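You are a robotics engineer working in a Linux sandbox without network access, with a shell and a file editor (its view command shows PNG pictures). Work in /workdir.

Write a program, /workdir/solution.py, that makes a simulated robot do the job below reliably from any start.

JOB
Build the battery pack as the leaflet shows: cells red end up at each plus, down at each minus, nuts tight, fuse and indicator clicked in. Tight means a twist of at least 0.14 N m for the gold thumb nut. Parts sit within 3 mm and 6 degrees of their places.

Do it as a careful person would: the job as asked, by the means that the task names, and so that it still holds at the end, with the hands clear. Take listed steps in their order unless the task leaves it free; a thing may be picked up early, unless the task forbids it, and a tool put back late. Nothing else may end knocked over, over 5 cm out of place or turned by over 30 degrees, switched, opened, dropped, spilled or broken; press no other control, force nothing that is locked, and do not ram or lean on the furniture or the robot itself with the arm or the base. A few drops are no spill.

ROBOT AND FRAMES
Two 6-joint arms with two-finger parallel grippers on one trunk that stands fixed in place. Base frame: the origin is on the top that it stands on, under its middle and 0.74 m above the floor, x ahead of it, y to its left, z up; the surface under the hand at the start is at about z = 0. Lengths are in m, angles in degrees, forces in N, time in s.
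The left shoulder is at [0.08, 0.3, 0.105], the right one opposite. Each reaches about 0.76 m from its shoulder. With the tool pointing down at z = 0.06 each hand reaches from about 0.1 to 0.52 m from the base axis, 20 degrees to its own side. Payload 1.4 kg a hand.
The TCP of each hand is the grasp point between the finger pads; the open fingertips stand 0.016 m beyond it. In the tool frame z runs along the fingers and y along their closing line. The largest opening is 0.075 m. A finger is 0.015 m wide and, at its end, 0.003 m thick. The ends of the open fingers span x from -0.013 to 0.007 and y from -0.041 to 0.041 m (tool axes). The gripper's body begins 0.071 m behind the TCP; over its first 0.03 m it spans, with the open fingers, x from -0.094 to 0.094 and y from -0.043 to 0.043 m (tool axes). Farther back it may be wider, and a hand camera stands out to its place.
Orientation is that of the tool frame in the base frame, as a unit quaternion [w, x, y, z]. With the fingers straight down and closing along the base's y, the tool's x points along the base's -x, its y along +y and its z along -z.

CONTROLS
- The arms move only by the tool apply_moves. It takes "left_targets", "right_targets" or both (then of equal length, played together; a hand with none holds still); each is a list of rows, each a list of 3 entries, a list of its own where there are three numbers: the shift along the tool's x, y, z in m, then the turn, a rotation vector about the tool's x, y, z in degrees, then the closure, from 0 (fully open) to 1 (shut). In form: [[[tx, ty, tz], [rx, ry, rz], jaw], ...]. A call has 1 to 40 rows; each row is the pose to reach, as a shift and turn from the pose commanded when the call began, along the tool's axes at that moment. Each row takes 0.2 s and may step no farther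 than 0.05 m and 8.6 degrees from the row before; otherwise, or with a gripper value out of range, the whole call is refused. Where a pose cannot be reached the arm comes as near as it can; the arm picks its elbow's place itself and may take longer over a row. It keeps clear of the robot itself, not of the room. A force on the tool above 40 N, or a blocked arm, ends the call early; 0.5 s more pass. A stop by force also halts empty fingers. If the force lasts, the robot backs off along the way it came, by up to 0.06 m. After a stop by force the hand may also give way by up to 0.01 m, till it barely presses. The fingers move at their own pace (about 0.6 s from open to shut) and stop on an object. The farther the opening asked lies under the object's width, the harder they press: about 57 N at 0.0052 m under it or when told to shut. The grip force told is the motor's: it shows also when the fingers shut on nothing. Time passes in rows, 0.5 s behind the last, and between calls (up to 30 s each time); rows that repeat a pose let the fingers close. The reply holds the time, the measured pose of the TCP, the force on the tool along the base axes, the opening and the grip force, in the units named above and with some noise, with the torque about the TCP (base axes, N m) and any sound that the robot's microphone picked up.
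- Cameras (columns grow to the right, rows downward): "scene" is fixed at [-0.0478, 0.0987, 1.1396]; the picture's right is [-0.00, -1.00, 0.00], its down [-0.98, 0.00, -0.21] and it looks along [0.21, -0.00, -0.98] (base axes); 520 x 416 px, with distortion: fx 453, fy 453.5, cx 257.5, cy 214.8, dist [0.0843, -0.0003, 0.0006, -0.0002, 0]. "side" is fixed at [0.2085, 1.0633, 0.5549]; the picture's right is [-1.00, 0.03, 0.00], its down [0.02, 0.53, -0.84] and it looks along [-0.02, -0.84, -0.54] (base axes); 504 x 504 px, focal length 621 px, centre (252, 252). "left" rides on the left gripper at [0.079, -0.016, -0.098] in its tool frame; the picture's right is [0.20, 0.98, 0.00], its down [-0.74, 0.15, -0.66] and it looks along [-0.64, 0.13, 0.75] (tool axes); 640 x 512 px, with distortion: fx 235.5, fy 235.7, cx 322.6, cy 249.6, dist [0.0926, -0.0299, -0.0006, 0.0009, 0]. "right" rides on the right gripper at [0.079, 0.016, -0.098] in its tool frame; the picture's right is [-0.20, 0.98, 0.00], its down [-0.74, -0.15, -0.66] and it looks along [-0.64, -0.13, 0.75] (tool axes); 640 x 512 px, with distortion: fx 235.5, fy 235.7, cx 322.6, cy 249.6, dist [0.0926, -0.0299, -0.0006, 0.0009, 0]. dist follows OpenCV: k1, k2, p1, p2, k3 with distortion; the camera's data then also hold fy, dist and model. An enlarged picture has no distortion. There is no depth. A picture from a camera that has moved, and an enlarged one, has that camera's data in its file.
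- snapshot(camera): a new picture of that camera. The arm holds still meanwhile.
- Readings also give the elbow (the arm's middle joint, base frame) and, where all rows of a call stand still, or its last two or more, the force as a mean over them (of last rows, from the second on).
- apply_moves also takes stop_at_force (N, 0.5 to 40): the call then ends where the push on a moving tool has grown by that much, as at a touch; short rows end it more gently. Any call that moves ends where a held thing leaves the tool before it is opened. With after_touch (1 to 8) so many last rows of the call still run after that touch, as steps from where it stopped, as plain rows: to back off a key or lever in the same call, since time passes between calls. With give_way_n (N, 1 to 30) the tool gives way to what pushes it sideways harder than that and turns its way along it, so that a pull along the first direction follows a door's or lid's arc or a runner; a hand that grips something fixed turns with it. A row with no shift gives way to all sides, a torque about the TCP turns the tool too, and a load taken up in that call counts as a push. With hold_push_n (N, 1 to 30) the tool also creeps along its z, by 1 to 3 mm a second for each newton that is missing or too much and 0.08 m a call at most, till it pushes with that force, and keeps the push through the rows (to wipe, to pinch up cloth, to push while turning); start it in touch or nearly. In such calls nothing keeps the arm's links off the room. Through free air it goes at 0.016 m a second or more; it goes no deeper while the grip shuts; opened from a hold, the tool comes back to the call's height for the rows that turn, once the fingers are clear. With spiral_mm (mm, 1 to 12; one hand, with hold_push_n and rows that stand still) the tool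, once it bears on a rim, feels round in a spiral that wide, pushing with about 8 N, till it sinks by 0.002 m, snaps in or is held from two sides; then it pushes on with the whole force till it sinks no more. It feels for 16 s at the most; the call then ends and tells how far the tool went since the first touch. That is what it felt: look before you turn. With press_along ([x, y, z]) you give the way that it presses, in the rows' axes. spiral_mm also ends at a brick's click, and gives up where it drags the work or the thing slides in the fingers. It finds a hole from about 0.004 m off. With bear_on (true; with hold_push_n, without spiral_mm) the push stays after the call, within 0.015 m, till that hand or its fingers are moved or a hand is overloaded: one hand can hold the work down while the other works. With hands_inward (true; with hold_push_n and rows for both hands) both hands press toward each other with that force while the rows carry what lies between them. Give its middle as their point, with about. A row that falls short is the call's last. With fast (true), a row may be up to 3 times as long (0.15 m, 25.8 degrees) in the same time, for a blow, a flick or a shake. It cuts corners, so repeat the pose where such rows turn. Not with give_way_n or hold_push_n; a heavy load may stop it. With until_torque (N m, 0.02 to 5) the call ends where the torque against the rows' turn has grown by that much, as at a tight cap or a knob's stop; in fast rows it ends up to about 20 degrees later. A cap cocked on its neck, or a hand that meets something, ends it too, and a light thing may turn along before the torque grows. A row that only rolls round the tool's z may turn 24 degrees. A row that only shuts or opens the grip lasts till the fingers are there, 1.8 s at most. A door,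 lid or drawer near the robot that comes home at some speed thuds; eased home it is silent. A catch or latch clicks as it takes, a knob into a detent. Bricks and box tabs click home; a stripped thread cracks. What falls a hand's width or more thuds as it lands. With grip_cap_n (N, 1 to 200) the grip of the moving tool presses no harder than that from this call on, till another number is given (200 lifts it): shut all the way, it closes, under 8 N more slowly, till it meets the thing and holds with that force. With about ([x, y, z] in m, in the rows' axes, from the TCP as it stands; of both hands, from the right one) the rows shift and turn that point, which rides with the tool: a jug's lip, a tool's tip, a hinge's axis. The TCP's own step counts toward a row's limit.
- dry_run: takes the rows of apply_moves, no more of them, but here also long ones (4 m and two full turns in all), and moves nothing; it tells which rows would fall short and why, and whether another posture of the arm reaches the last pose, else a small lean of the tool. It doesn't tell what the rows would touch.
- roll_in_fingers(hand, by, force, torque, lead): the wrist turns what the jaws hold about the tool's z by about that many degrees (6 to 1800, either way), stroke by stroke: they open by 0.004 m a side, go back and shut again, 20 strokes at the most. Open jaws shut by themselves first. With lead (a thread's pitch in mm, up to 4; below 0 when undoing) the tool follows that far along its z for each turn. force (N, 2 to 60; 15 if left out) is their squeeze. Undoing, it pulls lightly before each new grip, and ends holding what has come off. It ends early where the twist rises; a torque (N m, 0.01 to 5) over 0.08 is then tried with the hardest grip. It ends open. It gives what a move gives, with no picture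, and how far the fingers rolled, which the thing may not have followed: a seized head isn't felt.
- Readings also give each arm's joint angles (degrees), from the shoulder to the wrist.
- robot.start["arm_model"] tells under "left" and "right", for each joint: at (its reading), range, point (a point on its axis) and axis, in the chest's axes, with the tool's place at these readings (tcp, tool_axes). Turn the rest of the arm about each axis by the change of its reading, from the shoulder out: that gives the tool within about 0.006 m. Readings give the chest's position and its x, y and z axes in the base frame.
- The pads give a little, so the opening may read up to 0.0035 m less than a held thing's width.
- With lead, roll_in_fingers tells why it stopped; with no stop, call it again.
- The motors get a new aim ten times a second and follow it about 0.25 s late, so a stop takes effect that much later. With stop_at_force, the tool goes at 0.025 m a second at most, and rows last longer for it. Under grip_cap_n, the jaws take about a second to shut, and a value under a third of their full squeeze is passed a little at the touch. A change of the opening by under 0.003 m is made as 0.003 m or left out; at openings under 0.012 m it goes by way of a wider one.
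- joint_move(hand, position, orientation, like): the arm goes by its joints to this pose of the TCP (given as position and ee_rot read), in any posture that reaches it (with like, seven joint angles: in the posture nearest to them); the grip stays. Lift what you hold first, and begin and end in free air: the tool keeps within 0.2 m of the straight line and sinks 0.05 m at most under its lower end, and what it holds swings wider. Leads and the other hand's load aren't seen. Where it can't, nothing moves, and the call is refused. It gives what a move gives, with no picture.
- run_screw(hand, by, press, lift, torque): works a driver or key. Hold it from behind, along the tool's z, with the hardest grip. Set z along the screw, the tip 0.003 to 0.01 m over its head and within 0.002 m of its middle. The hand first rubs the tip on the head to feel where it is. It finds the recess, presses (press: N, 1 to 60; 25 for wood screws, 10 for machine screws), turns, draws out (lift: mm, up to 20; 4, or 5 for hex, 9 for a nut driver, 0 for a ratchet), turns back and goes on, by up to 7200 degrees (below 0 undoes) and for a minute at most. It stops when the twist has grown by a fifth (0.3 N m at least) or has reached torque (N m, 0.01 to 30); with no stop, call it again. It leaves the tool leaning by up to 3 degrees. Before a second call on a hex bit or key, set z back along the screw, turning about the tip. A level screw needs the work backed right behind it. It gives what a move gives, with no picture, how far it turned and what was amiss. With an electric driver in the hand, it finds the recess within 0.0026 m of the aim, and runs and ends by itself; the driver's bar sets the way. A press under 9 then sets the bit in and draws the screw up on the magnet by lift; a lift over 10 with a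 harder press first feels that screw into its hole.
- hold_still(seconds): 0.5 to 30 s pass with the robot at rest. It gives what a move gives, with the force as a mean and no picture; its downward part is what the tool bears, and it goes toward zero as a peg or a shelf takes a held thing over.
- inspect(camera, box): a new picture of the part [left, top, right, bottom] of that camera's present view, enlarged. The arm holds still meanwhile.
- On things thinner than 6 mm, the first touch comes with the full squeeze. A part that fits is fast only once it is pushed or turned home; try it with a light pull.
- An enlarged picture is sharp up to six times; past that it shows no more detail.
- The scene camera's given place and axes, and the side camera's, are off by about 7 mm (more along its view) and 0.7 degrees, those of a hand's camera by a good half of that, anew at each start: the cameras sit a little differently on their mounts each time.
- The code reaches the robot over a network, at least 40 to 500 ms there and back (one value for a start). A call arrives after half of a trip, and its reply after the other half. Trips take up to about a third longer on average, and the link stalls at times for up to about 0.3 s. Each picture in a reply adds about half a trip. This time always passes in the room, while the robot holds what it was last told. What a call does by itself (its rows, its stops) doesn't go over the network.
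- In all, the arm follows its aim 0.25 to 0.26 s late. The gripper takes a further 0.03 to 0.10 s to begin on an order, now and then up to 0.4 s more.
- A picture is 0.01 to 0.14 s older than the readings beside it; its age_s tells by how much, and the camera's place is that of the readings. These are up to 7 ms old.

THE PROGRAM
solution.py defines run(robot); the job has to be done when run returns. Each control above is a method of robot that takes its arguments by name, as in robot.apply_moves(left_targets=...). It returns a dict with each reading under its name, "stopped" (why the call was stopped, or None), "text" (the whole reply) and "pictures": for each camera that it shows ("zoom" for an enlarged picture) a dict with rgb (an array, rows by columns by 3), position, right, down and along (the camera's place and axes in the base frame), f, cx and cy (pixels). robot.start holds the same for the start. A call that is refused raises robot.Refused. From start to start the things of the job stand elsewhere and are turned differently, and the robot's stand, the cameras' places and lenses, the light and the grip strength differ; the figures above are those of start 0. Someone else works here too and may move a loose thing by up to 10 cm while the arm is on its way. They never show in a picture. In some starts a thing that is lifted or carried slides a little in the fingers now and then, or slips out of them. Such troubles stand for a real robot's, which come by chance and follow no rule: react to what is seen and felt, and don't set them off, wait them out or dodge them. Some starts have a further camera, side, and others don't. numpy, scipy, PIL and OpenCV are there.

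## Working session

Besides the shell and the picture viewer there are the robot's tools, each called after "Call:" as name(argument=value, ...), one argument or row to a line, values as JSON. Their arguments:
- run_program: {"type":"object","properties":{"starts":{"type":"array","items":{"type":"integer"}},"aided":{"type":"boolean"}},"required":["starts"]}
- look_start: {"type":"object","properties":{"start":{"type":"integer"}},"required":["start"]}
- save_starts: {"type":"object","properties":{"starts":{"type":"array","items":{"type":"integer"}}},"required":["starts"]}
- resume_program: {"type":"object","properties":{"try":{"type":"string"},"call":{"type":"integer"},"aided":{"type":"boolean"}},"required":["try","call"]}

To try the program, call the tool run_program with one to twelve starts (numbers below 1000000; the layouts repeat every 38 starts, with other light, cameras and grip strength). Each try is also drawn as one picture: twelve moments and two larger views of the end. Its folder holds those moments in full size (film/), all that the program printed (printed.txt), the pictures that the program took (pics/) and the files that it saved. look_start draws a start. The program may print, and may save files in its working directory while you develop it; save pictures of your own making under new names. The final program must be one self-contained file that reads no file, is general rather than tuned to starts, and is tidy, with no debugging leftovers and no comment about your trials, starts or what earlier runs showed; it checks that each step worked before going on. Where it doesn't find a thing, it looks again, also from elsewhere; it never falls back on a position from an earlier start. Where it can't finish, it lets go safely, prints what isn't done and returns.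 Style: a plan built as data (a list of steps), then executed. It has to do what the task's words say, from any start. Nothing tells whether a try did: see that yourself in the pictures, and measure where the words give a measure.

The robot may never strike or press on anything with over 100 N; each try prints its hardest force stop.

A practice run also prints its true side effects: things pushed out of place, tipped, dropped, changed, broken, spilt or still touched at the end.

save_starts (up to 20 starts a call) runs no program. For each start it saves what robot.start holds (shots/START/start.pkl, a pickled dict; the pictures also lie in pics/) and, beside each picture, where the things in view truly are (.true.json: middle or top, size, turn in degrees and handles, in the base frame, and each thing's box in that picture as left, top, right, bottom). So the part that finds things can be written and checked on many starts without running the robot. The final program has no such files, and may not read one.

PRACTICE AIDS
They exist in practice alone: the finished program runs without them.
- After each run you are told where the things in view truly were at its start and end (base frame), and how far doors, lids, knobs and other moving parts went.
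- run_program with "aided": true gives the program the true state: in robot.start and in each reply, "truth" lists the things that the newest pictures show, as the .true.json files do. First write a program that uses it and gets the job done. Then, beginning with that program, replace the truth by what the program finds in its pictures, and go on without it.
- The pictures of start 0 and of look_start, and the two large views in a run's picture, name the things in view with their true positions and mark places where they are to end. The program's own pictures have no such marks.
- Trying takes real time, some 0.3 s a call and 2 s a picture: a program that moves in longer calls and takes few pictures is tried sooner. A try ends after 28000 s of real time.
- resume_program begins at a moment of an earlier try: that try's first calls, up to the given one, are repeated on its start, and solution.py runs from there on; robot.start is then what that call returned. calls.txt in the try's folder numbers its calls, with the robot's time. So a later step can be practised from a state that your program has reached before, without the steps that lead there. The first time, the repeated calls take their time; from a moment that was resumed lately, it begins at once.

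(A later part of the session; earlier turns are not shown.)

View /workdir/view/m.png

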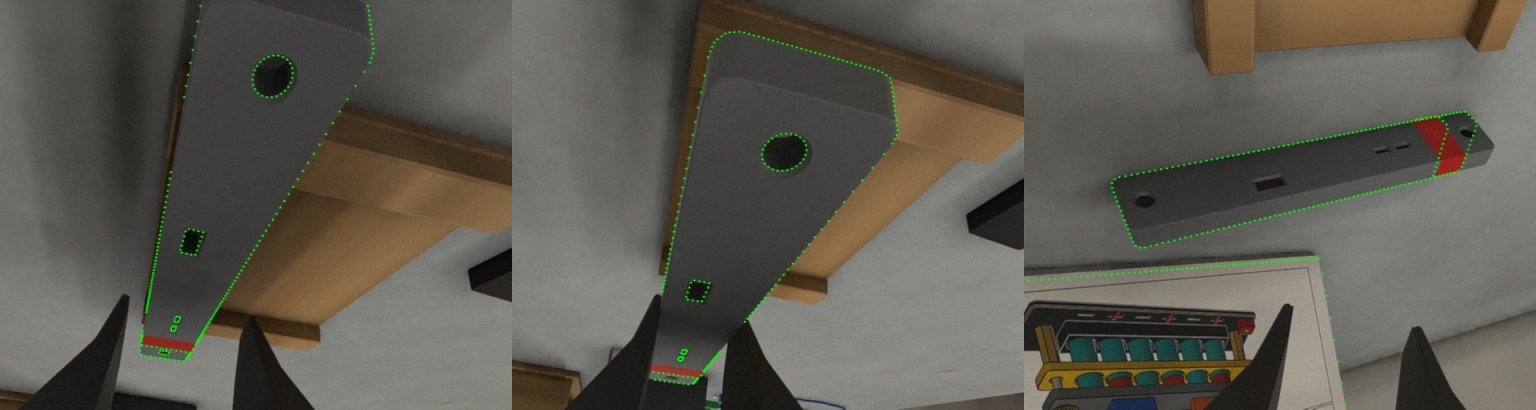

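```bash
cd /workdir && wc -l dev/self*.py; cat dev/selfc.py; ls runs/032_start1 runs/033_start1 runs/034_start1 | tr '\n' ' '; sed -n 1,40p dev/selff.py
```

```text
  22 dev/selfc.py
  32 dev/selfd.py
  18 dev/selfe.py
  46 dev/selff.py
 118 total
import sys,re; sys.path[:0]=['/workdir/src','/workdir/dev']
from drv import *
log,start=pickle.load(open('runs/029_start7/log.pkl','rb'))
class F: pass
F.start=start; b=Bench(F); L,R=b.arms
def parts(ql,q):
    jl,Tl=L.chain.links(ql); jr,Tr=R.chain.links(q); out=[]
    def hh(Ta,sa,Tb,sb,na,nb):
        sk=np.vstack([s.skin(.005) for s in hand_shape(sa,75).solids[na]]); return Shape(hand_shape(sb,75).solids[nb]).distance(carry(inv(Tb)@Ta,sk),.2).min()
    f,bd=slice(0,4),slice(4,None)
    out=[hh(Tr,'right',Tl,'left',f,f),min(hh(Tr,'right',Tl,'left',f,bd),hh(Tl,'left',Tr,'right',f,bd)),hh(Tr,'right',Tl,'left',bd,bd)]
    bl,br=ball_chain(jl),ball_chain(jr)
    out+=[min(from_balls(carry(Tr,hand_skin('right',75)[0]),0,*bl),from_balls(carry(Tl,hand_skin('left',75)[0]),0,*br)),from_balls(*bl,*br)]
    return np.array(out)*1000
for ql,Q,t in log:
    m=re.search(r'short: row ([\d, ]+) \(row \d+: ([^;]*)',t)
    if not m: 
        p=parts(ql,Q[-1])
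        if p.min()<25: print('free ',p.round())
        continue
    rows=[int(x) for x in m[1].split(',')]
    if 'meet' in m[2] and rows[0]>1: print('stop',rows[0],parts(ql,Q[rows[0]-1]).round(),m[2][-18:])
runs/032_start1: calls.txt f0024.jpg f0071.jpg f0082.jpg f0091.jpg f0094.jpg f0109.jpg f0120.jpg f0129.jpg f0132.jpg film film.png log.txt pics printed.txt s1_160.pkl s2_199.pkl s3_227.pkl s4_271.pkl s5_318.pkl s6_369.pkl s7_399.pkl s8_434.pkl solution.py v0028.jpg v0030.jpg v0034.jpg v0036.jpg v0038.jpg v0041.jpg v0048.jpg v0050.jpg v0051.jpg v0134.jpg v0135.jpg v0138.jpg v0143.jpg v0145.jpg v0146.jpg v0151.jpg v0157.jpg v0160.jpg v0162.jpg v0166.jpg v0171.jpg v0173.jpg v0174.jpg v0180.jpg v0186.jpg v0190.jpg v0196.jpg v0199.jpg v0201.jpg v0203.jpg v0208.jpg v0210.jpg v0211.jpg v0218.jpg v0224.jpg v0227.jpg v0229.jpg v0232.jpg v0236.jpg v0238.jpg v0240.jpg v0244.jpg v0250.jpg v0254.jpg v0255.jpg v0263.jpg v0268.jpg v0271.jpg v0275.jpg v0278.jpg v0282.jpg v0284.jpg v0286.jpg v0290.jpg v0297.jpg v0302.jpg v0303.jpg v0309.jpg v0315.jpg v0318.jpg v0322.jpg v0325.jpg v0331.jpg v0334.jpg v0336.jpg v0340.jpg v0346.jpg v0350.jpg v0351.jpg v0358.jpg v0366.jpg v0369.jpg v0371.jpg v0375.jpg v0379.jpg v0381.jpg v0382.jpg v0384.jpg v0390.jpg v0396.jpg v0399.jpg v0402.jpg v0406.jpg v0410.jpg v0413.jpg v0414.jpg v0416.jpg v0424.jpg v0431.jpg v0434.jpg v0438.jpg v0441.jpg v0448.jpg v0450.jpg v0451.jpg v0456.jpg v0458.jpg v0459.jpg v0467.jpg v0471.jpg v0476.jpg v0482.jpg v0484.jpg v0487.jpg v0493.jpg v0499.jpg v0505.jpg v0511.jpg v0520.jpg v0527.jpg v0533.jpg v0539.jpg  runs/033_start1: calls.txt f0746.jpg f0786.jpg film film.png log.txt m0457_bas.pkl m0471_nut.pkl m0718_bri.pkl m0723_bas.pkl m0723_nut.pkl m0734_bas.pkl m0734_nut.pkl m0743_bas.pkl m0743_nut.pkl m0758_bri.pkl m0764_bas.pkl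 m0765_bas.pkl m0765_cel.pkl m0774_bas.pkl m0774_cel.pkl m0782_bas.pkl m0782_cel.pkl pics printed.txt s10_669.pkl s10_719.pkl s11_704.pkl s13_744.pkl s14_782.pkl s8_434.pkl s9_555.pkl solution.py v0438.jpg v0441.jpg v0446.jpg v0448.jpg v0449.jpg v0455.jpg v0457.jpg v0458.jpg v0465.jpg v0471.jpg v0475.jpg v0484.jpg v0493.jpg v0502.jpg v0511.jpg v0520.jpg v0529.jpg v0538.jpg v0547.jpg v0554.jpg v0557.jpg v0560.jpg v0566.jpg v0568.jpg v0569.jpg v0574.jpg v0580.jpg v0585.jpg v0589.jpg v0599.jpg v0608.jpg v0617.jpg v0626.jpg v0635.jpg v0643.jpg v0652.jpg v0661.jpg v0668.jpg v0671.jpg v0692.jpg v0703.jpg v0708.jpg v0718.jpg v0723.jpg v0734.jpg v0743.jpg v0748.jpg v0751.jpg v0755.jpg v0757.jpg v0758.jpg v0761.jpg v0764.jpg v0765.jpg v0774.jpg v0782.jpg  runs/034_start1: calls.txt film film.png log.txt pics printed.txt rec.pkl solution.py import sys; sys.path.insert(0,'/workdir/dev')
from off import *
import re
from scipy.optimize import least_squares
D=[]
def add(b,side,own,Q,t,oq,op):
    a=b.arms[side=='right']; tg=a if own else b.other(a)
    m=re.search(r'short: row ([\d, ]+) \(row \d+: ([^;]*)',t)
    if m and 'meet' not in m[2]: return
    r=int(m[1].split(',')[0]) if m else None
    if r==1: return
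    q=(Q[r-1]+Q[r-2])/2 if r else Q[-1]
    J,T=a.chain.links(q); Jt=J if own else tg.chain.links(oq)[0]; sw=tg.chain.sense[0]*(q if own else oq)[0]
    if POLE.distance(carry(T,hand_skin(side,op)[0]),.2).min()<.03 or POLE.distance(ball_chain(J)[0],.2).min()<.07: return
    M=np.diag([1,-1 if side=='left' else 1,1,1.])
    D.append((M@inv(T),tg.chain.foot,Jt[0],Jt[1],rot(Z,sw)[:,1],op,own,bool(r),side,q,oq))
b=Bench(Fake(6))
for side,o,Q,t,oq in pickle.load(open('runs/035_start6/rec.pkl','rb')): add(b,side,o,Q,t,oq,45)
b1=Bench(Fake(1))
for side,w,Q,t,_ in pickle.load(open('runs/034_start1/rec.pkl','rb')): add(b1,side,True,Q,t,PARKED,int(w*1000))
Ti,F,S,E,A,OP,OWN,ST=[np.array([d[k] for d in D]) for k in range(8)]
def boxd(P,lo,hi):
    c=(lo+hi)/2; h=(hi-lo)/2; d=np.abs(P-c)-h
    return np.linalg.norm(np.maximum(d,0),axis=-1)+np.minimum(d.max(-1),0)
def parts(x):
    x=x*MM; rt,ht,rs,ls,ru,ru2=x[:6]; s=np.linspace(0,1,12)[None,:,None]
    P=np.concatenate([F[:,None]+s*ht*Z,S[:,None]+(2*s-1)*ls*A[:,None],S[:,None]+s*(E-S)[:,None]*.8],1)
    r=np.r_[[rt]*12,[rs]*12,np.linspace(ru,ru2,12)]
    P=np.einsum('nij,nkj->nki',Ti[:,:3,:3],P)+Ti[:,None,:3,3]
    ds=[np.array([Shape_f(op).distance(P[k],.2) for k,op in enumerate(OP)])]
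    for k in range(4):
        v=x[6+6*k:12+6*k]; lo=np.tile(v[0::2],(len(P),1,1)); hi=np.tile(v[1::2],(len(P),1,1))
        if k==0: lo[:,0,1]-=(OP-45)/2000; hi[:,0,1]+=(OP-45)/2000
        ds.append(boxd(P,lo,hi))
    return (np.array(ds)-r)*1000+(~OWN)[:,None]*-x[-1]*1000
import functools
@functools.lru_cache(None)
def Shape_f(op): return Shape(hand_shape('right',int(op)).solids[:6])
x0=np.array([44,60,42,10,42,42, -96,8,-48,48,-90,-62, -76,-12,-32,32,-170,-90, 67,93,3,29,-118,-92, -14,70,-7,23,-128,-106, 0.])
def res(x):
```

```bash
cd /workdir; wc -l src/*.py dev/tail.py; cat src/k_seat.py
```

```text
   195 src/a_geom.py
   374 src/b_sight.py
   178 src/c_parts.py
   170 src/d_belief.py
   137 src/e_arm.py
   235 src/f_bench.py
   178 src/g_eyes.py
   227 src/h_plan.py
   235 src/i_find.py
   208 src/j_work.py
   323 src/k_seat.py
   241 src/l_job.py
   108 dev/tail.py
  2809 total
from j_work import *

# ------------------------------------------- seating, pressing and screwing

PITCH = 0.001
TIGHT_TWIST = 0.2
RUNNING_GRIP = 15
NEARLY_DOWN, DOWN_AT_MOST = 0.0003, 0.0015


def tight(twists):
    return len(twists) >= 3 and min(twists[-3:]) > TIGHT_TWIST


def clicked(reply):
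    return any(word in str(reply.get("heard")) for word in ("snap", "click"))


class Seating:
    """One part on its way into its seat."""

    def __init__(self, hands, step, thing, arm):
        self.hands, self.bench, self.step, self.thing, self.arm = hands, hands.bench, step, thing, arm
        self.on = self.bench.all_of(step.on)[0]
        self.seat = step.seat
        self.seer, self.clicked = arm, False
        corners = thing.shape.corners
        self.bottom = corners[(corners @ step.seat[2, :3]).argsort()[:24]]

    def tool(self, height):
        return raised(self.on.pose @ self.seat, height) @ inv(self.thing.T)

    def height(self):
        return (inv(self.on.pose) @ self.thing.pose)[2, 3] - self.seat[2, 3]

    def astray(self, wander=np.zeros(3)):
        """How far the part's foot is to the side of its way in."""
        miss = carry(self.thing.pose, self.bottom) - carry(self.on.pose @ self.seat, self.bottom) - wander
        return np.linalg.norm(miss[:, :2], axis=1).max()

    def doubt(self):
        """How unsure it is where the part's foot is, seen from above."""
        frame = self.on.frame().inverse() @ self.thing.frame()
        A = frame.T[:2, :3] @ adjoint(pose(-self.bottom.mean(0)))[:3]
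        return math.sqrt(np.linalg.eigvalsh(A @ self.bench.belief.spread(frame) @ A.T)[-1])

    def look(self, arm, wide=False, untouched=False):
        """Measure the part and the pack in one picture."""
        pack = [thing for thing in self.bench.pack() if thing is not self.thing]
        points = corners_of([self.thing])
        points = corners_of(pack + [self.thing]) if wide else box_round(np.vstack([points, points - self.height() * Z]), 0.025)
        part, base = self.hands.look(arm, [self.thing] + pack, points, [self.thing] * untouched)[:2]
        if wide and base == MISSING:
            self.bench.lose(pack[0])
            raise Trouble("the base is not where it was")
        return part

    def look_from_aside(self):
        other = self.bench.other(self.arm)
        if self.seer is self.arm and self.hands.visit(other, [self.thing, self.on], [self.arm.camera.pose[:3, 3]]):
            self.seer = other
            self.look(other, wide=True, untouched=True)
            self.look(other, untouched=True)

    def line_up(self, twin):
        """Bring the part over its seat, and measure both."""
        arm, clear = self.arm, self.step.clear
        self.seat = self.step.seat @ twin
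        self.hands.park(self.bench.other(arm))
        self.hands.go(arm, self.tool(clear))
        self.hands.check_held(arm)
        self.look(arm, wide=True)
        if self.thing.shape.radius > LARGE:
            arm.glide(self.tool(clear + 0.004) @ pose((0, 0.035 * np.sign(arm.camera.T[1, 3]), 0)), 0.01)
            self.look(arm, wide=True)
        if arm.chain.room(arm.readings_for(np.array([self.tool(clear), self.tool(0)]))).min() < 0.3:
            raise Moved(f"the {self.thing.kind.name} has shifted in the fingers")
        arm.glide(self.tool(clear), 0.006)
        arm.settle(self.tool(clear), carry(self.thing.T, self.bottom), within=0.001, tries=3)

    def enter(self, wander):
        """Creep down to the seat's mouth and on, steering sideways; True if the part goes in."""
        arm, mouth = self.arm, self.step.mouth
        aim = self.height()
        for _ in range(16):
            above = self.height() - mouth
            if above < -0.002 or aim < mouth - 0.008:
                break
            aim -= 0.0006 if 0.0005 < above < 0.004 and self.astray(wander) > self.step.play else 0.003
            arm.steer(shifted(self.tool(self.height()), wander), shifted(self.tool(aim), wander))
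            self.note("creep", self.height(), self.astray())
        return self.height() < mouth - 0.0015

    def lower(self):
        """Let the part down as far as it goes freely."""
        step = self.step
        for beyond in (0.004, 0.009):
            if self.height() > step.let_go + 0.001:
                self.arm.glide(self.tool(step.let_go - beyond), 0.003)
                self.note("down", self.height(), self.astray())

    def insert(self, twin):
        """Line the held part up and lower it in; on a miss, lift it, look again and try a little aside."""
        arm, step = self.arm, self.step
        self.line_up(twin)
        over, wander = min(step.mouth + 0.008, step.clear), np.zeros(3)
        try:
            for attempt in range(8):
                arm.glide(self.tool(over), 0.005)
                arm.settle(self.tool(over), carry(self.thing.T, self.bottom), within=0.0008, tries=2)
                self.hands.check_grip(arm)
                self.look(arm)
                self.note("doubt", self.height(), self.doubt())
                if attempt >= 2 or self.doubt() > step.play / 2:
                    self.look_from_aside()
                if self.enter(wander):
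                    self.lower()
                elif step.kind in (FUSE, INDICATOR):
                    arm.bear_down(self.tool(self.height() - 0.001), self.thing.T[:3, 3], 5)
                self.look(self.seer)
                self.note("seen", self.height(), self.astray())
                if self.height() < step.let_go + step.spare:
                    return
                wander = np.r_[self.bench.rng.normal(0, 0.0002 * attempt, 2), 0]
            raise Trouble(f"the {self.thing.kind.name} does not go in")
        except Trouble:
            if arm.held:
                arm.glide(raised(arm.pose, step.clear - self.height()), 0.005)
            raise

    def press(self, tool, point, forces):
        """Press harder and harder till the click is heard; tool(sunk) is the tool's pose for the part so far down."""
        arm, start, extra = self.arm, self.arm.pose[2, 3], 0.0
        arm.trim = np.zeros(6)
        for force in forces:
            sunk = start - arm.pose[2, 3]
            try:
                arm.bear_down(tool(sunk + 0.001), point, force + extra)
            except Trouble:
                return
            finally:
                self.clicked = clicked(arm.reply)
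            extra = float(np.clip(extra + 0.6 * (force - arm.force[2]), -4, 4))
            self.note("press", start - arm.pose[2, 3], force / 1000)
            if self.clicked or start - arm.pose[2, 3] > 0.009:
                break
        arm.bear_down(tool(start - arm.pose[2, 3]), point, 0)

    def press_held(self):
        height = self.height()
        self.press(lambda sunk: self.tool(height - sunk), self.thing.T[:3, 3], (6, 10, 13, 16, 19, 22))

    def press_on_top(self):
        """Press the part home with the shut fingertips."""
        bench, thing = self.bench, self.thing
        options = []
        for arm, yaw, tilt in itertools.product(bench.arms, range(0, 360, 45), (0, 15, -15, 30, -30, 45, -45)):
            tip = np.array([1.0 if tilt == 0 else 6.5 if tilt < 0 else -4.5, 0, 16.4]) * MM
            tool = thing.pose @ pose((0, 0, thing.shape.corners[:, 2].max()), rot(Z, yaw) @ rot(Y, tilt) @ DOWN) @ pose(-tip)
            q = arm.readings_for(np.array([raised(tool, -0.005), raised(tool, 0.02)]))
            if arm.chain.room(q).min() > JOINT_ROOM:
                pressing = q[:1] + arm.lean(q[0], tip, 24)
                cost = strain(arm.chain.room(q).min()) + crowding(bench.room(arm, q, 0, bench.obstacles([thing])).min())
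                cost += 8 * (min(arm.chain.room(pressing)[0], bench.self_room(arm, pressing, hand_skin(arm.side, 0)[0])[0]) < 0)
                options.append((cost + abs(tilt) / 15, arm, inv(thing.pose) @ tool, tip))
        cost, arm, touch, tip = min(options, key=lambda option: option[0], default=(np.inf,) * 4)
        if np.isinf(cost):
            raise Trouble(f"no hand can press on the {thing.kind.name}")
        self.arm = self.seer = arm
        self.hands.park(bench.other(arm))
        self.hands.go(arm, raised(thing.pose @ touch, 0.02), 0.03)
        self.look(arm)
        arm.set_jaws(0)
        tool = thing.pose @ touch
        arm.glide(raised(tool, 0.005), 0.004)
        arm.settle(raised(tool, 0.005), [tip], within=0.0008, tries=3)
        arm.glide(raised(tool, -0.002), 0.002)
        height = arm.pose[2, 3] - tool[2, 3]
        self.press(lambda sunk: raised(tool, height - sunk), tip, (6, 12, 16, 20, 24, 28))
        arm.glide(raised(arm.pose, 0.025), 0.006)
        arm.set_jaws(0.04)
        self.expect(0 if self.clicked else self.height())

    def expect(self, height):
        spread = spread_of((0.4, 0.4, 0.5 if self.clicked else 1.0), (0.4, 0.4, 0.01 if self.thing.kind.round else 0.3))
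        self.thing.reset(raised(self.seat, height), spread, self.on)
        self.thing.step = self.step

    def leave(self, height=0.0):
        """Let the part go and rise clear of it."""
        self.hands.release(self.arm, self.on)
        self.expect(height)
        self.arm.glide(raised(self.arm.pose, 0.028), 0.006)

    def confirm(self):
        """Make sure that the part is to be seen at its seat."""
        found = self.look(self.seer)
        for arm in (self.arm, self.bench.other(self.arm)):
            if found != SEEN and self.hands.visit(arm, [self.thing]):
                found = self.look(arm)
        if found == MISSING:
            self.bench.lose(self.thing)
            raise Trouble(f"the {self.thing.kind.name} is not in its seat")
        self.note("home", self.height(), self.astray())


class Screwing:
    """Turns a nut on its stud, stroke by stroke."""

    def __init__(self, hands, nut):
        self.hands, self.bench, self.nut = hands, hands.bench, nut
        self.arm = self.grasp = self.first = self.last = None

    def height(self):
        return self.nut.T[2, 3] - self.nut.step.seat[2, 3]

    def sweep(self, arm, grasp):
        """The angles between which an arm can turn the nut with a grasp, the greater first."""
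        angles = np.arange(-360, 360, 6.0)
        q = arm.readings_for(raised(self.nut.pose @ spin(Z, angles) @ grasp, np.array([0, 0.025])[:, None, None]))
        free = (arm.chain.room(q).min(0) > 3) & np.r_[True, np.abs(np.diff(q[0], axis=0)).max(1) < 30]
        if free.any():
            free[free] = self.bench.room(arm, q[0][free], 36, self.bench.obstacles([self.nut])) > 0.0005
        labels, count = ndimage.label(free)
        runs = [angles[labels == k + 1] for k in range(count)]
        return [(run[-1], run[0]) for run in runs]

    def turn(self, start, end, rise, step=16, **options):
        """Swing the tool round the stud, so far above the grasp; gives the angle reached, less if the fingers slip off."""
        angles = np.linspace(start, end, math.ceil(abs(end - start) / step) + 1)[1:]
        try:
            self.arm.follow([self.arm.aim_for(self.tool(a, rise)) for a in angles], **options)
        except Slipped:
            return min(np.linspace(start, end, 60)[:-1], key=lambda a: gap(self.tool(a, rise), self.arm.pose)[1])
        return end

    def tool(self, turned_to, rise):
        return raised(self.nut.pose @ spin(Z, turned_to) @ self.grasp, rise)

    def catch_thread(self, arm, grasp):
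        """With the grip that set the nut on, turn it back a little and then on."""
        self.arm, self.grasp = arm, grasp
        for first, last in self.sweep(arm, grasp):
            if last <= 0 <= first:
                arm.trim = np.zeros(6)
                if self.turn(0, first, -0.004, fast=True) == first:
                    self.turn(first, last, -0.004, fast=True)

    def come_to(self):
        """Choose the hand and the grasp with the longest stroke, and set the open fingers round the nut."""
        options = [((first - last) * (1 - 0.12 * grip.cost), arm, grip.T, first, last) for arm in self.bench.arms
                   for grip in NUT.grips if grip.T[2, 2] < -0.6 for first, last in self.sweep(arm, grip.T)]
        merit, self.arm, self.grasp, self.first, self.last = max(options, key=lambda option: option[0], default=(0,) * 5)
        if merit < 20:
            raise Trouble("no hand can turn the nut")
        self.hands.park(self.bench.other(self.arm))
        self.hands.go(self.arm, self.tool(self.first, 0.025), 0.036)
        if SEEN not in self.look(0.04)[1:]:
            self.bench.lose(self.nut.parent)
            raise Trouble("the pack is not where it was")
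        self.arm.glide(self.tool(self.first, 0.016), 0.005)
        self.look(0.01)
        self.arm.glide(self.tool(self.first, 0.002), 0.005)

    def look(self, margin):
        things = [self.nut.parent] + self.bench.all_of(BRIDGE) + [self.nut]
        return self.hands.look(self.arm, things, box_round(corners_of([self.nut]), margin))

    def stroke(self, most, tighten):
        """Grip, turn by so many degrees at most, let go and swing back; gives the twists felt on the way."""
        arm, at, to, twists = self.arm, self.first, self.first, []
        end = max(self.last, self.first - most)
        arm.settle(self.tool(at, 0), within=0.001, tries=2)
        arm.set_jaws(0, grip_cap_n=200 if tighten else RUNNING_GRIP)
        if abs(arm.width - NUT.grips[0].width) > 0.004:
            if arm.width < 0.009:
                self.bench.lose(self.nut)
            raise Trouble(f"the fingers shut to {in_mm(arm.width)} mm on the nut")
        arm.trim = np.zeros(6)
        while at == to > end and not tight(twists):
            to = max(at - (8 if twists and twists[-1] > 0.11 else 24), end) if tighten else end
            at = self.turn(at, to, -0.003, 8 if tighten else 16, fast=not tighten)
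            twists.append(arm.torque @ arm.pose[:3, 2] / arm.pose[2, 2])
        arm.set_jaws(0.036)
        self.turn(at, self.first, 0.002, 22, fast=True)
        self.nut.T = raised(self.nut.T, -PITCH * (self.first - at) / 360)
        self.nut.loosen(spread_of((0.05, 0.05, 0.25), (0.1, 0.1, 0.01)))
        if tighten:
            A = adjoint(self.nut.T)
            self.nut.parent.loosen(A @ spread_of((1, 1, 0.01), (0.01, 0.01, 1.5)) @ A.T)
        self.look(0.02 if tighten else 0.006)
        self.note(self.first - at, twists)
        return twists

    def run_down(self):
        """Turn the nut lightly till it is nearly down, or sinks no more."""
        self.come_to()
        heights, span = [self.height()], math.ceil(600 / (self.first - self.last))
        while heights[-1] > NEARLY_DOWN + 0.0002 and not (len(heights) > span and heights[-1 - span] - heights[-1] < 0.0003):
            self.stroke((heights[-1] - NEARLY_DOWN) / PITCH * 360, tighten=False)
            heights.append(self.height())
        self.rise()
        if heights[-1] > DOWN_AT_MOST:
            raise Trouble("the nut does not run down")

    def tighten(self):
        """Give the nut up to half a turn with the full grip; True if the twist stays high and the nut is down."""
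        self.come_to()
        twists = []
        for done in np.arange(0, 160, self.first - self.last):
            if not tight(twists):
                twists += self.stroke(180 - done, tighten=True)
        self.rise()
        return tight(twists) and self.height() < DOWN_AT_MOST

    def rise(self):
        self.arm.glide(raised(self.arm.pose, 0.025), 0.006)

    def note(self, *_):
        pass


Seating.note = Screwing.note
```

```bash
cd /workdir; cat src/l_job.py src/g_eyes.py
```

```text
from k_seat import *

# ----------------------------------------------------------------- the plan

class Step:
    """One line of the plan: an action on the part of a kind whose seat is a pose on another part.

    Heights over the seat (mm): clear of the pack, the mouth where the part enters, and where it may be let go,
    give or take the spare. play is how far it may be to the side and still enter."""

    def __init__(self, text, action, kind, on, seat, clear=0, mouth=0, let_go=0, spare=2.5, play=1.0):
        self.text, self.action, self.kind, self.on, self.seat = text, action, kind, on, seat
        self.clear, self.mouth, self.let_go, self.spare, self.play = (v * MM for v in (clear, mouth, let_go, spare, play))


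def make_plan():
    cell = dict(clear=73, mouth=14, let_go=2, play=1.2)
    nut_height = PLATE_TOP + CELL_LENGTH + BRIDGE_HEIGHT
    plan = [Step(f"cell red end up at plus {k + 1}", "seat", CELL, BASE, at(x, 0, PLATE_TOP), **cell)
            for k, x in enumerate(POCKETS[::2])]
    plan += [Step(f"cell red end down at minus {k + 1}", "seat", CELL, BASE, at(x, 0, PLATE_TOP + CELL_LENGTH, rot(X, 180)), **cell)
             for k, x in enumerate(POCKETS[1::2])]
    plan += [Step("spacer over the cells", "seat", SPACER, BASE, at(0, 0, POST_TOP), 54, 44, 1, play=0.8),
             Step("bridge on the cells", "seat", BRIDGE, BASE, at(0, 0, PLATE_TOP + CELL_LENGTH), 30, 19, 1, play=0.8)]
    plan += [Step(f"nut {k + 1} on its stud", "screw_on", NUT, BASE, at(STUDS[k], 0, nut_height), 21, 9, 5.5, 2.0, 0.8) for k in (0, 1)]
    plan += [Step("both nuts tight", "tighten", NUT, BASE, None),
             Step("fuse clicked in", "click_in", FUSE, BRIDGE, at(FUSE_X, 0, BRIDGE_HEIGHT - FUSE_PINS), 19, 7, 4, 1.6, 0.5),
             Step("indicator clicked in", "click_in", INDICATOR, BRIDGE, at(INDICATOR_X, 0, BRIDGE_HEIGHT - INDICATOR_PLUG),
                  19, 6, 3.5, 1.4, 0.6)]
    return plan


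OUTLOOKS = (-60, 45, -10, 85, -100, 20, -35)
TRIES = 8


class Job:
    """Carries the steps out, and recovers from what goes wrong."""

    def __init__(self, robot):
        self.robot = robot
        self.bench = Bench(robot)
        self.eyes = Eyes(self.bench)
        self.finder, self.hands = Finder(self.bench, self.eyes), Hands(self.bench, self.eyes)
        self.mapped = self.oriented = False

    def swing_to(self, angle):
        for arm in self.bench.arms:
            q = np.r_[angle, PARKED[1:]]
            if np.abs(arm.q - q).max() > 6 and (angle == PARKED[0] or self.bench.own_room(arm, q, arm.opening)[0] > 0):
                self.bench.travel(arm, q)

    def survey(self):
        """Look over the bench with the arms here and there, till nothing is missing."""
        bench, eyes, finder = self.bench, self.eyes, self.finder
        views, first = [], []
        if not self.mapped:
            first = [copy.copy(eyes.lenses["scene"])]
            first[0].name, first[0].arms = "scene", finder.arms_in("scene")
        for k, angle in enumerate(OUTLOOKS):
            self.swing_to(angle)
            views.append(finder.prepared(eyes.panorama("scene")))
            if k == 0 and self.mapped:
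                self.recheck(views[0])
            if k or self.mapped:
                finder.search(views[-2:] if bench.all_of(BASE) else views)
            for name in eyes.cameras:
                if k and name != "scene" and finder.missing():
                    finder.search([finder.prepared(eyes.panorama(name))])
            if not any(kind.grips or kind is BASE or k < 2 and not self.mapped for kind in finder.missing()):
                break
        wanting = [kind.name for kind in finder.missing() if kind not in FIXTURES]
        if bench.all_of(BASE) and not self.mapped:
            finder.map_clutter(views + first)
            self.mapped = finder.disturbed = True
        if wanting:
            print("not found:", ", ".join(wanting))

    def recheck(self, view):
        """Forget the loose things that a view shows to have gone."""
        for thing in list(self.bench.things):
            if thing.parent is None and thing.kind not in FIXTURES:
                frame, fit = self.eyes.fit(view, thing, doubts_about(thing)[0])
                if fit.count >= 25 and fit.score < 0.45:
                    self.bench.lose(thing)

    def get_bearings(self):
        """Let each arm learn its faults from two views of the base, or of what is nearer to it."""
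        bench = self.bench
        for arm in bench.arms:
            self.hands.park(bench.other(arm))
            marks = [thing for thing in bench.things if thing.kind in (BASE, TRAY, SPACER)]
            mark = min(marks, key=lambda thing: np.linalg.norm(thing.pose[:3, 3] - arm.chain.foot) - 0.25 * (thing.kind is BASE))
            places, checked = [], False
            for _ in range(2):
                if self.hands.visit(arm, [mark], places):
                    places.append(arm.camera.pose[:3, 3])
                    checked = checked or self.eyes.check_fingers(arm)
                    if self.hands.look(arm, [mark])[0] == MISSING and mark.kind is BASE:
                        bench.lose(mark)
                        raise Trouble("the base is not where it was")
        self.oriented = True

    def examine(self, thing):
        """See from close by how a part lies."""
        bench = self.bench
        for arm in sorted(bench.arms, key=lambda arm: np.linalg.norm(thing.pose[:3, 3] - arm.chain.foot)):
            self.hands.park(bench.other(arm))
            if self.hands.visit(arm, [thing]):
                view = self.finder.prepared(self.eyes.close_up(arm.side, corners_of([thing]), 0.05))
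                bench.lose(thing)
                if thing not in self.finder.search([view]):
                    raise Trouble(f"the {thing.kind.name} is not where it was")
                break
        thing.examined = True

    def loose(self, kind):
        """The parts of a kind that are still to be fitted: one in hand, else first those most in the way."""
        bench = self.bench
        things = [thing for thing in bench.all_of(kind) if not thing.step]
        if not things:
            raise Trouble(f"no {kind.name} is to be found")
        base = bench.all_of(BASE)[0]
        return [thing for thing in things if thing.parent] or sorted(
            things, key=lambda thing: gap(thing.pose, base.pose)[0] + 0.15 * self.finder.over(TRAY, thing.pose[:3, 3]))

    def fitted_by(self, step):
        return next((thing for thing in self.bench.all_of(step.kind) if thing.step and np.allclose(thing.step.seat, step.seat)), None)

    def bring_in(self, step):
        """Fetch a part and lower it into its seat, still held."""
        things = self.loose(step.kind)
        if not things[0].examined and not things[0].parent:
            self.examine(things[0])
        hold, thing = self.hands.fetch(things, self.bench.all_of(step.on)[0].pose @ step.seat, step.clear)
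        seating = Seating(self.hands, step, thing, hold.arm)
        seating.insert(hold.twin)
        return seating

    def seat(self, step):
        if not self.fitted_by(step):
            seating = self.bring_in(step)
            seating.leave()
            seating.confirm()
        thing = self.fitted_by(step)
        if abs(thing.T[2, 3] - step.seat[2, 3]) > 0.003:
            thing.attach(None)
            thing.step = None
            raise Trouble(f"the {thing.kind.name} sits too high")

    def screw_on(self, step):
        if not self.fitted_by(step):
            seating = self.bring_in(step)
            arm, nut, grasp = seating.arm, seating.thing, inv(seating.thing.T)
            seating.expect(seating.height())
            arm.held = None
            Screwing(self.hands, nut).catch_thread(arm, grasp)
            arm.set_jaws(0.036)
            arm.glide(raised(arm.pose, 0.025), 0.006)
            seating.confirm()
        Screwing(self.hands, self.fitted_by(step)).run_down()

    def tighten(self, step):
        """Tighten the nuts by turns, so that the bridge stays level, till neither gives."""
        nuts, firm = [nut for nut in self.bench.all_of(step.kind) if nut.step], []
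        if len(nuts) < 2:
            raise Trouble("a nut is not on its stud")
        for nut in nuts[::-1] * 7:
            firm.append(Screwing(self.hands, nut).tighten())
            if firm[-2:] == [True, True]:
                return
        raise Trouble("the nuts do not come tight")

    def click_in(self, step):
        thing = self.fitted_by(step)
        if thing:
            seating = Seating(self.hands, step, thing, self.bench.arms[0])
            seating.seat = step.seat @ min(thing.kind.twins, key=lambda twin: gap(step.seat @ twin, thing.T)[1])
            seating.press_on_top()
        else:
            seating = self.bring_in(step)
            seating.press_held()
            seating.leave(0 if seating.clicked else 0.002)
        seating.confirm()
        if seating.height() > (0.0022 if seating.clicked else 0.0008) or not (seating.clicked or thing):
            raise Trouble(f"the {step.kind.name} has not clicked in")

    def recover(self):
        """Free the hands, see what they still hold, and find what is lost."""
        for arm in self.bench.arms:
            arm.rest()
            if arm.held and arm.width < arm.grip.width - 0.006:
                self.bench.lose(arm.held)
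            if not arm.held:
                arm.set_jaws(max(arm.width + 0.012, 0.036) if arm.width < 0.05 else arm.width, grip_cap_n=200)
        for arm in sorted(self.bench.arms, key=lambda arm: bool(arm.held)):
            self.hands.back_off(arm)

    def carry_out(self, step):
        failure, self.bench.berth = None, BERTHS[0]
        for _ in range(TRIES):
            try:
                if failure:
                    self.recover()
                if any(kind in (BASE, step.kind) for kind in self.finder.missing()) or self.bench.lost or not self.mapped:
                    self.survey()
                if not self.bench.all_of(BASE):
                    raise Trouble("the base is not to be found")
                if not self.oriented:
                    self.get_bearings()
                return getattr(self, step.action)(step)
            except (Trouble, self.robot.Refused) as trouble:
                failure = trouble
                print(f"{step.text}: {trouble}")
        raise Trouble(str(failure))

    def clear_hands(self):
        """Put down what is still held, and take both arms out of the way."""
        self.recover()
        for arm in self.bench.arms:
            if arm.held:
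                self.hands.put_away(arm)
        for arm in self.bench.arms:
            self.hands.park(arm)


def run(robot):
    job, steps = Job(robot), make_plan()
    try:
        while steps:
            job.carry_out(steps[0])
            print("done:", steps.pop(0).text)
    except Trouble as trouble:
        print("gave up:", trouble)
    finally:
        if steps:
            print("not done:", "; ".join(step.text for step in steps))
        try:
            job.clear_hands()
        except (Trouble, robot.Refused) as trouble:
            print("the hands could not be cleared:", trouble)
import itertools

from f_bench import *

# ------------------------------------------------------------------ looking

FINEST = 5000.0
GOOD_FIT, SURE_FIT, FINE_FIT = 0.6, 0.7, 0.8
ABOVE_FINGERS = 240
LARGE = 0.05
BOX_CORNERS = np.array(list(itertools.product((-0.5, 0.5), repeat=3)))


def corners_of(things):
    return np.vstack([carry(thing.pose, thing.shape.corners) for thing in things])


def tempered(fit, shape):
    """A fit with the trust taken out that small errors of the shape and the lens don't allow."""
    ray = carry(fit.T, shape.middle)
    ray_own = fit.T[:3, :3].T @ unit(ray)
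    floor = spread_of(0.1, 0.06 + 0.006 / shape.radius)
    floor[:3, :3] += np.outer(ray_own, ray_own) * (np.linalg.norm(ray) * 0.00008 / shape.radius) ** 2
    A = adjoint(pose(shape.middle))
    keep = np.linalg.inv(np.eye(6) + fit.information @ A @ floor @ A.T)
    information = keep @ fit.information
    return Fit(fit.T, (information + information.T) / 2, keep @ fit.pull, fit.score, fit.count)


class Eyes:
    """Takes pictures and tells the belief what they show."""

    def __init__(self, bench):
        self.bench, self.robot, self.belief = bench, bench.robot, bench.belief
        self.cameras = {arm.side: arm.camera for arm in bench.arms}
        self.lenses = {name: View(picture) for name, picture in self.robot.start["pictures"].items()}
        for name, view in self.lenses.items():
            if name not in self.cameras:
                self.cameras[name] = Body(self.belief, view.told, spread_of((7, 7, 12), 0.7))

    def picture(self, name, box=None):
        if box is None:
            view = View(self.robot.snapshot(camera=name)["pictures"][name])
        else:
            view = View(self.robot.inspect(camera=name, box=box)["pictures"]["zoom"])
        for arm in self.bench.arms:
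            if arm.side == name:
                arm.moved_to(arm.chain.solve(view.told @ inv(CAMERA_MOUNTS[name])))
        view.name, view.pose = name, self.cameras[name].pose
        return view

    def panorama(self, name, tiles=3):
        """All that a camera sees, pieced together from enlarged pictures."""
        size = self.lenses[name].size
        span = size / tiles + 6
        corners = np.array(list(itertools.product(np.linspace(0, 1, tiles), repeat=2))) * (size - 1 - span)
        views = [self.picture(name, [int(v) for v in np.r_[corner, corner + span]]) for corner in corners]
        f = views[len(views) // 2].f[0]
        low = np.min([-view.c / view.f * f for view in views], 0)
        high = np.max([(view.size - view.c) / view.f * f for view in views], 0)
        width, height = (high - low).astype(int)
        total, weight = np.zeros((height, width, 3), np.float32), np.zeros((height, width, 1), np.float32)
        for view in views:
            warp = np.c_[np.diag(f / view.f), -view.c * f / view.f - low]
            share = cv2.distanceTransform(np.pad(np.ones(view.size[::-1] - 2, np.uint8), 1), cv2.DIST_C, 3)
            share = cv2.warpAffine(share, warp, (width, height))[..., None]
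            total += cv2.warpAffine(view.rgb, warp, (width, height), borderMode=cv2.BORDER_REPLICATE) * share
            weight += share
        x, y, z, position = views[-1].told[:3].T
        whole = View({"rgb": np.where(weight > 0, total / np.maximum(weight, 1e-6), 128).astype(np.uint8), "position": position,
                      "right": x, "down": y, "along": z, "f": f, "cx": -low[0], "cy": -low[1]})
        whole.name, whole.pose = name, self.cameras[name].pose
        return whole

    def close_up(self, name, points, margin=0.008):
        """A picture of the part of a camera's view that holds the points."""
        lens = self.lenses[name]
        local = carry(inv(self.cameras[name].pose), points)
        uv = np.clip(lens.pixels(local), 0, lens.size - 1)
        per_metre = lens.f[0] / max(np.median(local[:, 2]), 0.05)
        share = ((np.ptp(uv, axis=0) + 2 * margin * per_metre) / lens.size).max()
        size = lens.size * max(share, per_metre / FINEST, 1 / 6)
        if share > 0.9:
            return self.picture(name)
        corner = np.clip((uv.min(0) + uv.max(0) - size) / 2, 0, lens.size - 1 - size)
        return self.picture(name, [int(v) for v in np.r_[corner, corner + size]])

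    def arm_hiders(self, arms, seer=None):
        found = []
        for arm in arms:
            hand = hand_shape(arm.side, arm.opening)
            if arm.side == seer:
                found.append((Shape(hand.solids[:8]), arm.pose, 0.0015))
            else:
                found += [(hand, arm.pose, 0.0015), (arm.limbs(), pose(), 0.0)]
        return found

    def hiders(self, thing, arms, seer=None):
        """What may stand between a camera and a thing: shapes with their poses and margins."""
        return [(other.shape, other.pose, 0.0012) for other in self.bench.things
                if other is not thing and gap(other.pose, thing.pose)[0] < 0.3] + self.arm_hiders(arms, seer)

    def hiders_for(self, name, thing):
        back = inv(self.cameras[name].pose)
        return [(shape, back @ T, grow) for shape, T, grow in self.hiders(thing, self.bench.arms, name)]

    def fit(self, view, thing, extra):
        frame = self.cameras[view.name].frame().inverse() @ thing.frame()
        fit = fit_shape(view, thing.shape, frame.T, self.belief.spread(frame) + extra, self.hiders_for(view.name, thing))
        return frame, tempered(fit, thing.shape)

    def measure(self, view, thing, doubts):
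        """Find a thing in a picture; if it isn't where it was, allow in turn for the doubts about it and what it rides on."""
        camera = self.cameras[view.name]
        best = None
        for k, (body, doubt) in enumerate(doubts):
            A = adjoint(inv(thing.pose) @ body.pose)
            frame, fit = self.fit(view, thing, A @ doubt @ A.T)
            if best is None or fit.score > best[1].score + 0.04:
                best = (frame, fit, k)
            if fit.score > FINE_FIT or thing.shape.radius > LARGE and fit.count < 120:
                break
        frame, fit, k = best
        if fit.score < GOOD_FIT or fit.count < 25:
            return fit
        for body, doubt in doubts if fit.score > FINE_FIT else doubts[:k + 1]:
            if self.belief.surprise(frame, fit) > 4.5:
                body.loosen(doubt)
        self.belief.learn(lambda: camera.frame().inverse() @ thing.frame(), fit)
        view.pose = camera.pose
        return fit

    def check_fingers(self, arm):
        """Find where a hand's camera sits, from the fingers in its picture; True if they were seen well."""
        hand = hand_shape(arm.side, arm.opening)
        view = self.close_up(arm.side, carry(arm.pose, [[0, -0.055, -0.012], [0, 0.055, -0.012], [0, 0, 0.02]]))
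        tips = Shape(hand.solids[:4] + [block(-20, 0, -70, -36, 90, 140, "none")])

        def relation():
            return arm.camera.frame().inverse() @ arm.frame()

        fit = fit_shape(view, tips, relation().T, self.belief.spread(relation()))
        if fit.score > SURE_FIT:
            self.belief.learn(relation, tempered(fit, Shape(hand.solids[:2])))
        return fit.score > SURE_FIT

    def vantage(self, arm, things, unlike=()):
        """Readings from which an arm's camera sees things well, and from another side than the places unlike."""
        bench, lens, other = self.bench, self.lenses[arm.side], self.bench.other(arm)
        points = corners_of(things)
        middle = (points.min(0) + points.max(0)) / 2
        q = bench.rng.uniform([-100, -45, 50, 0, 45, -110], [100, 55, 140, 84, 135, 110], (40000, 6))
        tools = arm.posture(q)[1]
        cameras = tools @ arm.camera.T
        local = spread_over(inv(cameras), middle + np.ptp(points, axis=0) * BOX_CORNERS)
        uv = lens.pixels(local.reshape(-1, 3)).reshape(len(q), -1, 2)
        rays = cameras[:, :3, 3] - middle
        far = np.linalg.norm(rays, axis=1)
        merit = np.log(np.minimum(far, 0.2) / np.maximum(far, 0.2)) - np.abs(q - arm.q).max(1) / 400 - np.abs(rays[:, 2] / far - 0.65)
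        for place in unlike:
            merit += np.log(np.minimum(np.linalg.norm(np.cross(rays, unit(place - middle)), axis=1) / far, 0.9))
        useful = ((local[..., 2].min(1) > 0.06) & lens.within(uv, 25).all(1) & (uv[..., 1].max(1) < ABOVE_FINGERS)
                  & (tools[:, 2, 3] > 0.11) & (arm.chain.room(q) > 4))
        order = np.flatnonzero(useful)[np.argsort(-merit[useful])][:240]
        order = order[bench.own_room(arm, q[order], arm.opening) > 0.022] if len(order) else order
        best = (-np.inf, None)
        for k in order[:40]:
            if merit[k] < best[0]:
                break
            shares = []
            for thing in things:
                T = inv(cameras[k]) @ thing.pose
                hiders = [(shape, inv(cameras[k]) @ where, grow) for shape, where, grow in self.hiders(thing, [other])]
                shares.append(len(outlines(lens, thing.shape, T, hiders, 1.0)[0]) / max(len(outlines(lens, thing.shape, T, (), 1.0)[0]), 1))
            best = max(best, (merit[k] + 1.5 * np.log(min(shares) + 1e-3), k), key=lambda option: option[0])
        if best[1] is None:
            raise Trouble(f"the {arm.side} hand's camera has no view of the {things[0].kind.name}")
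        return q[best[1]]
```

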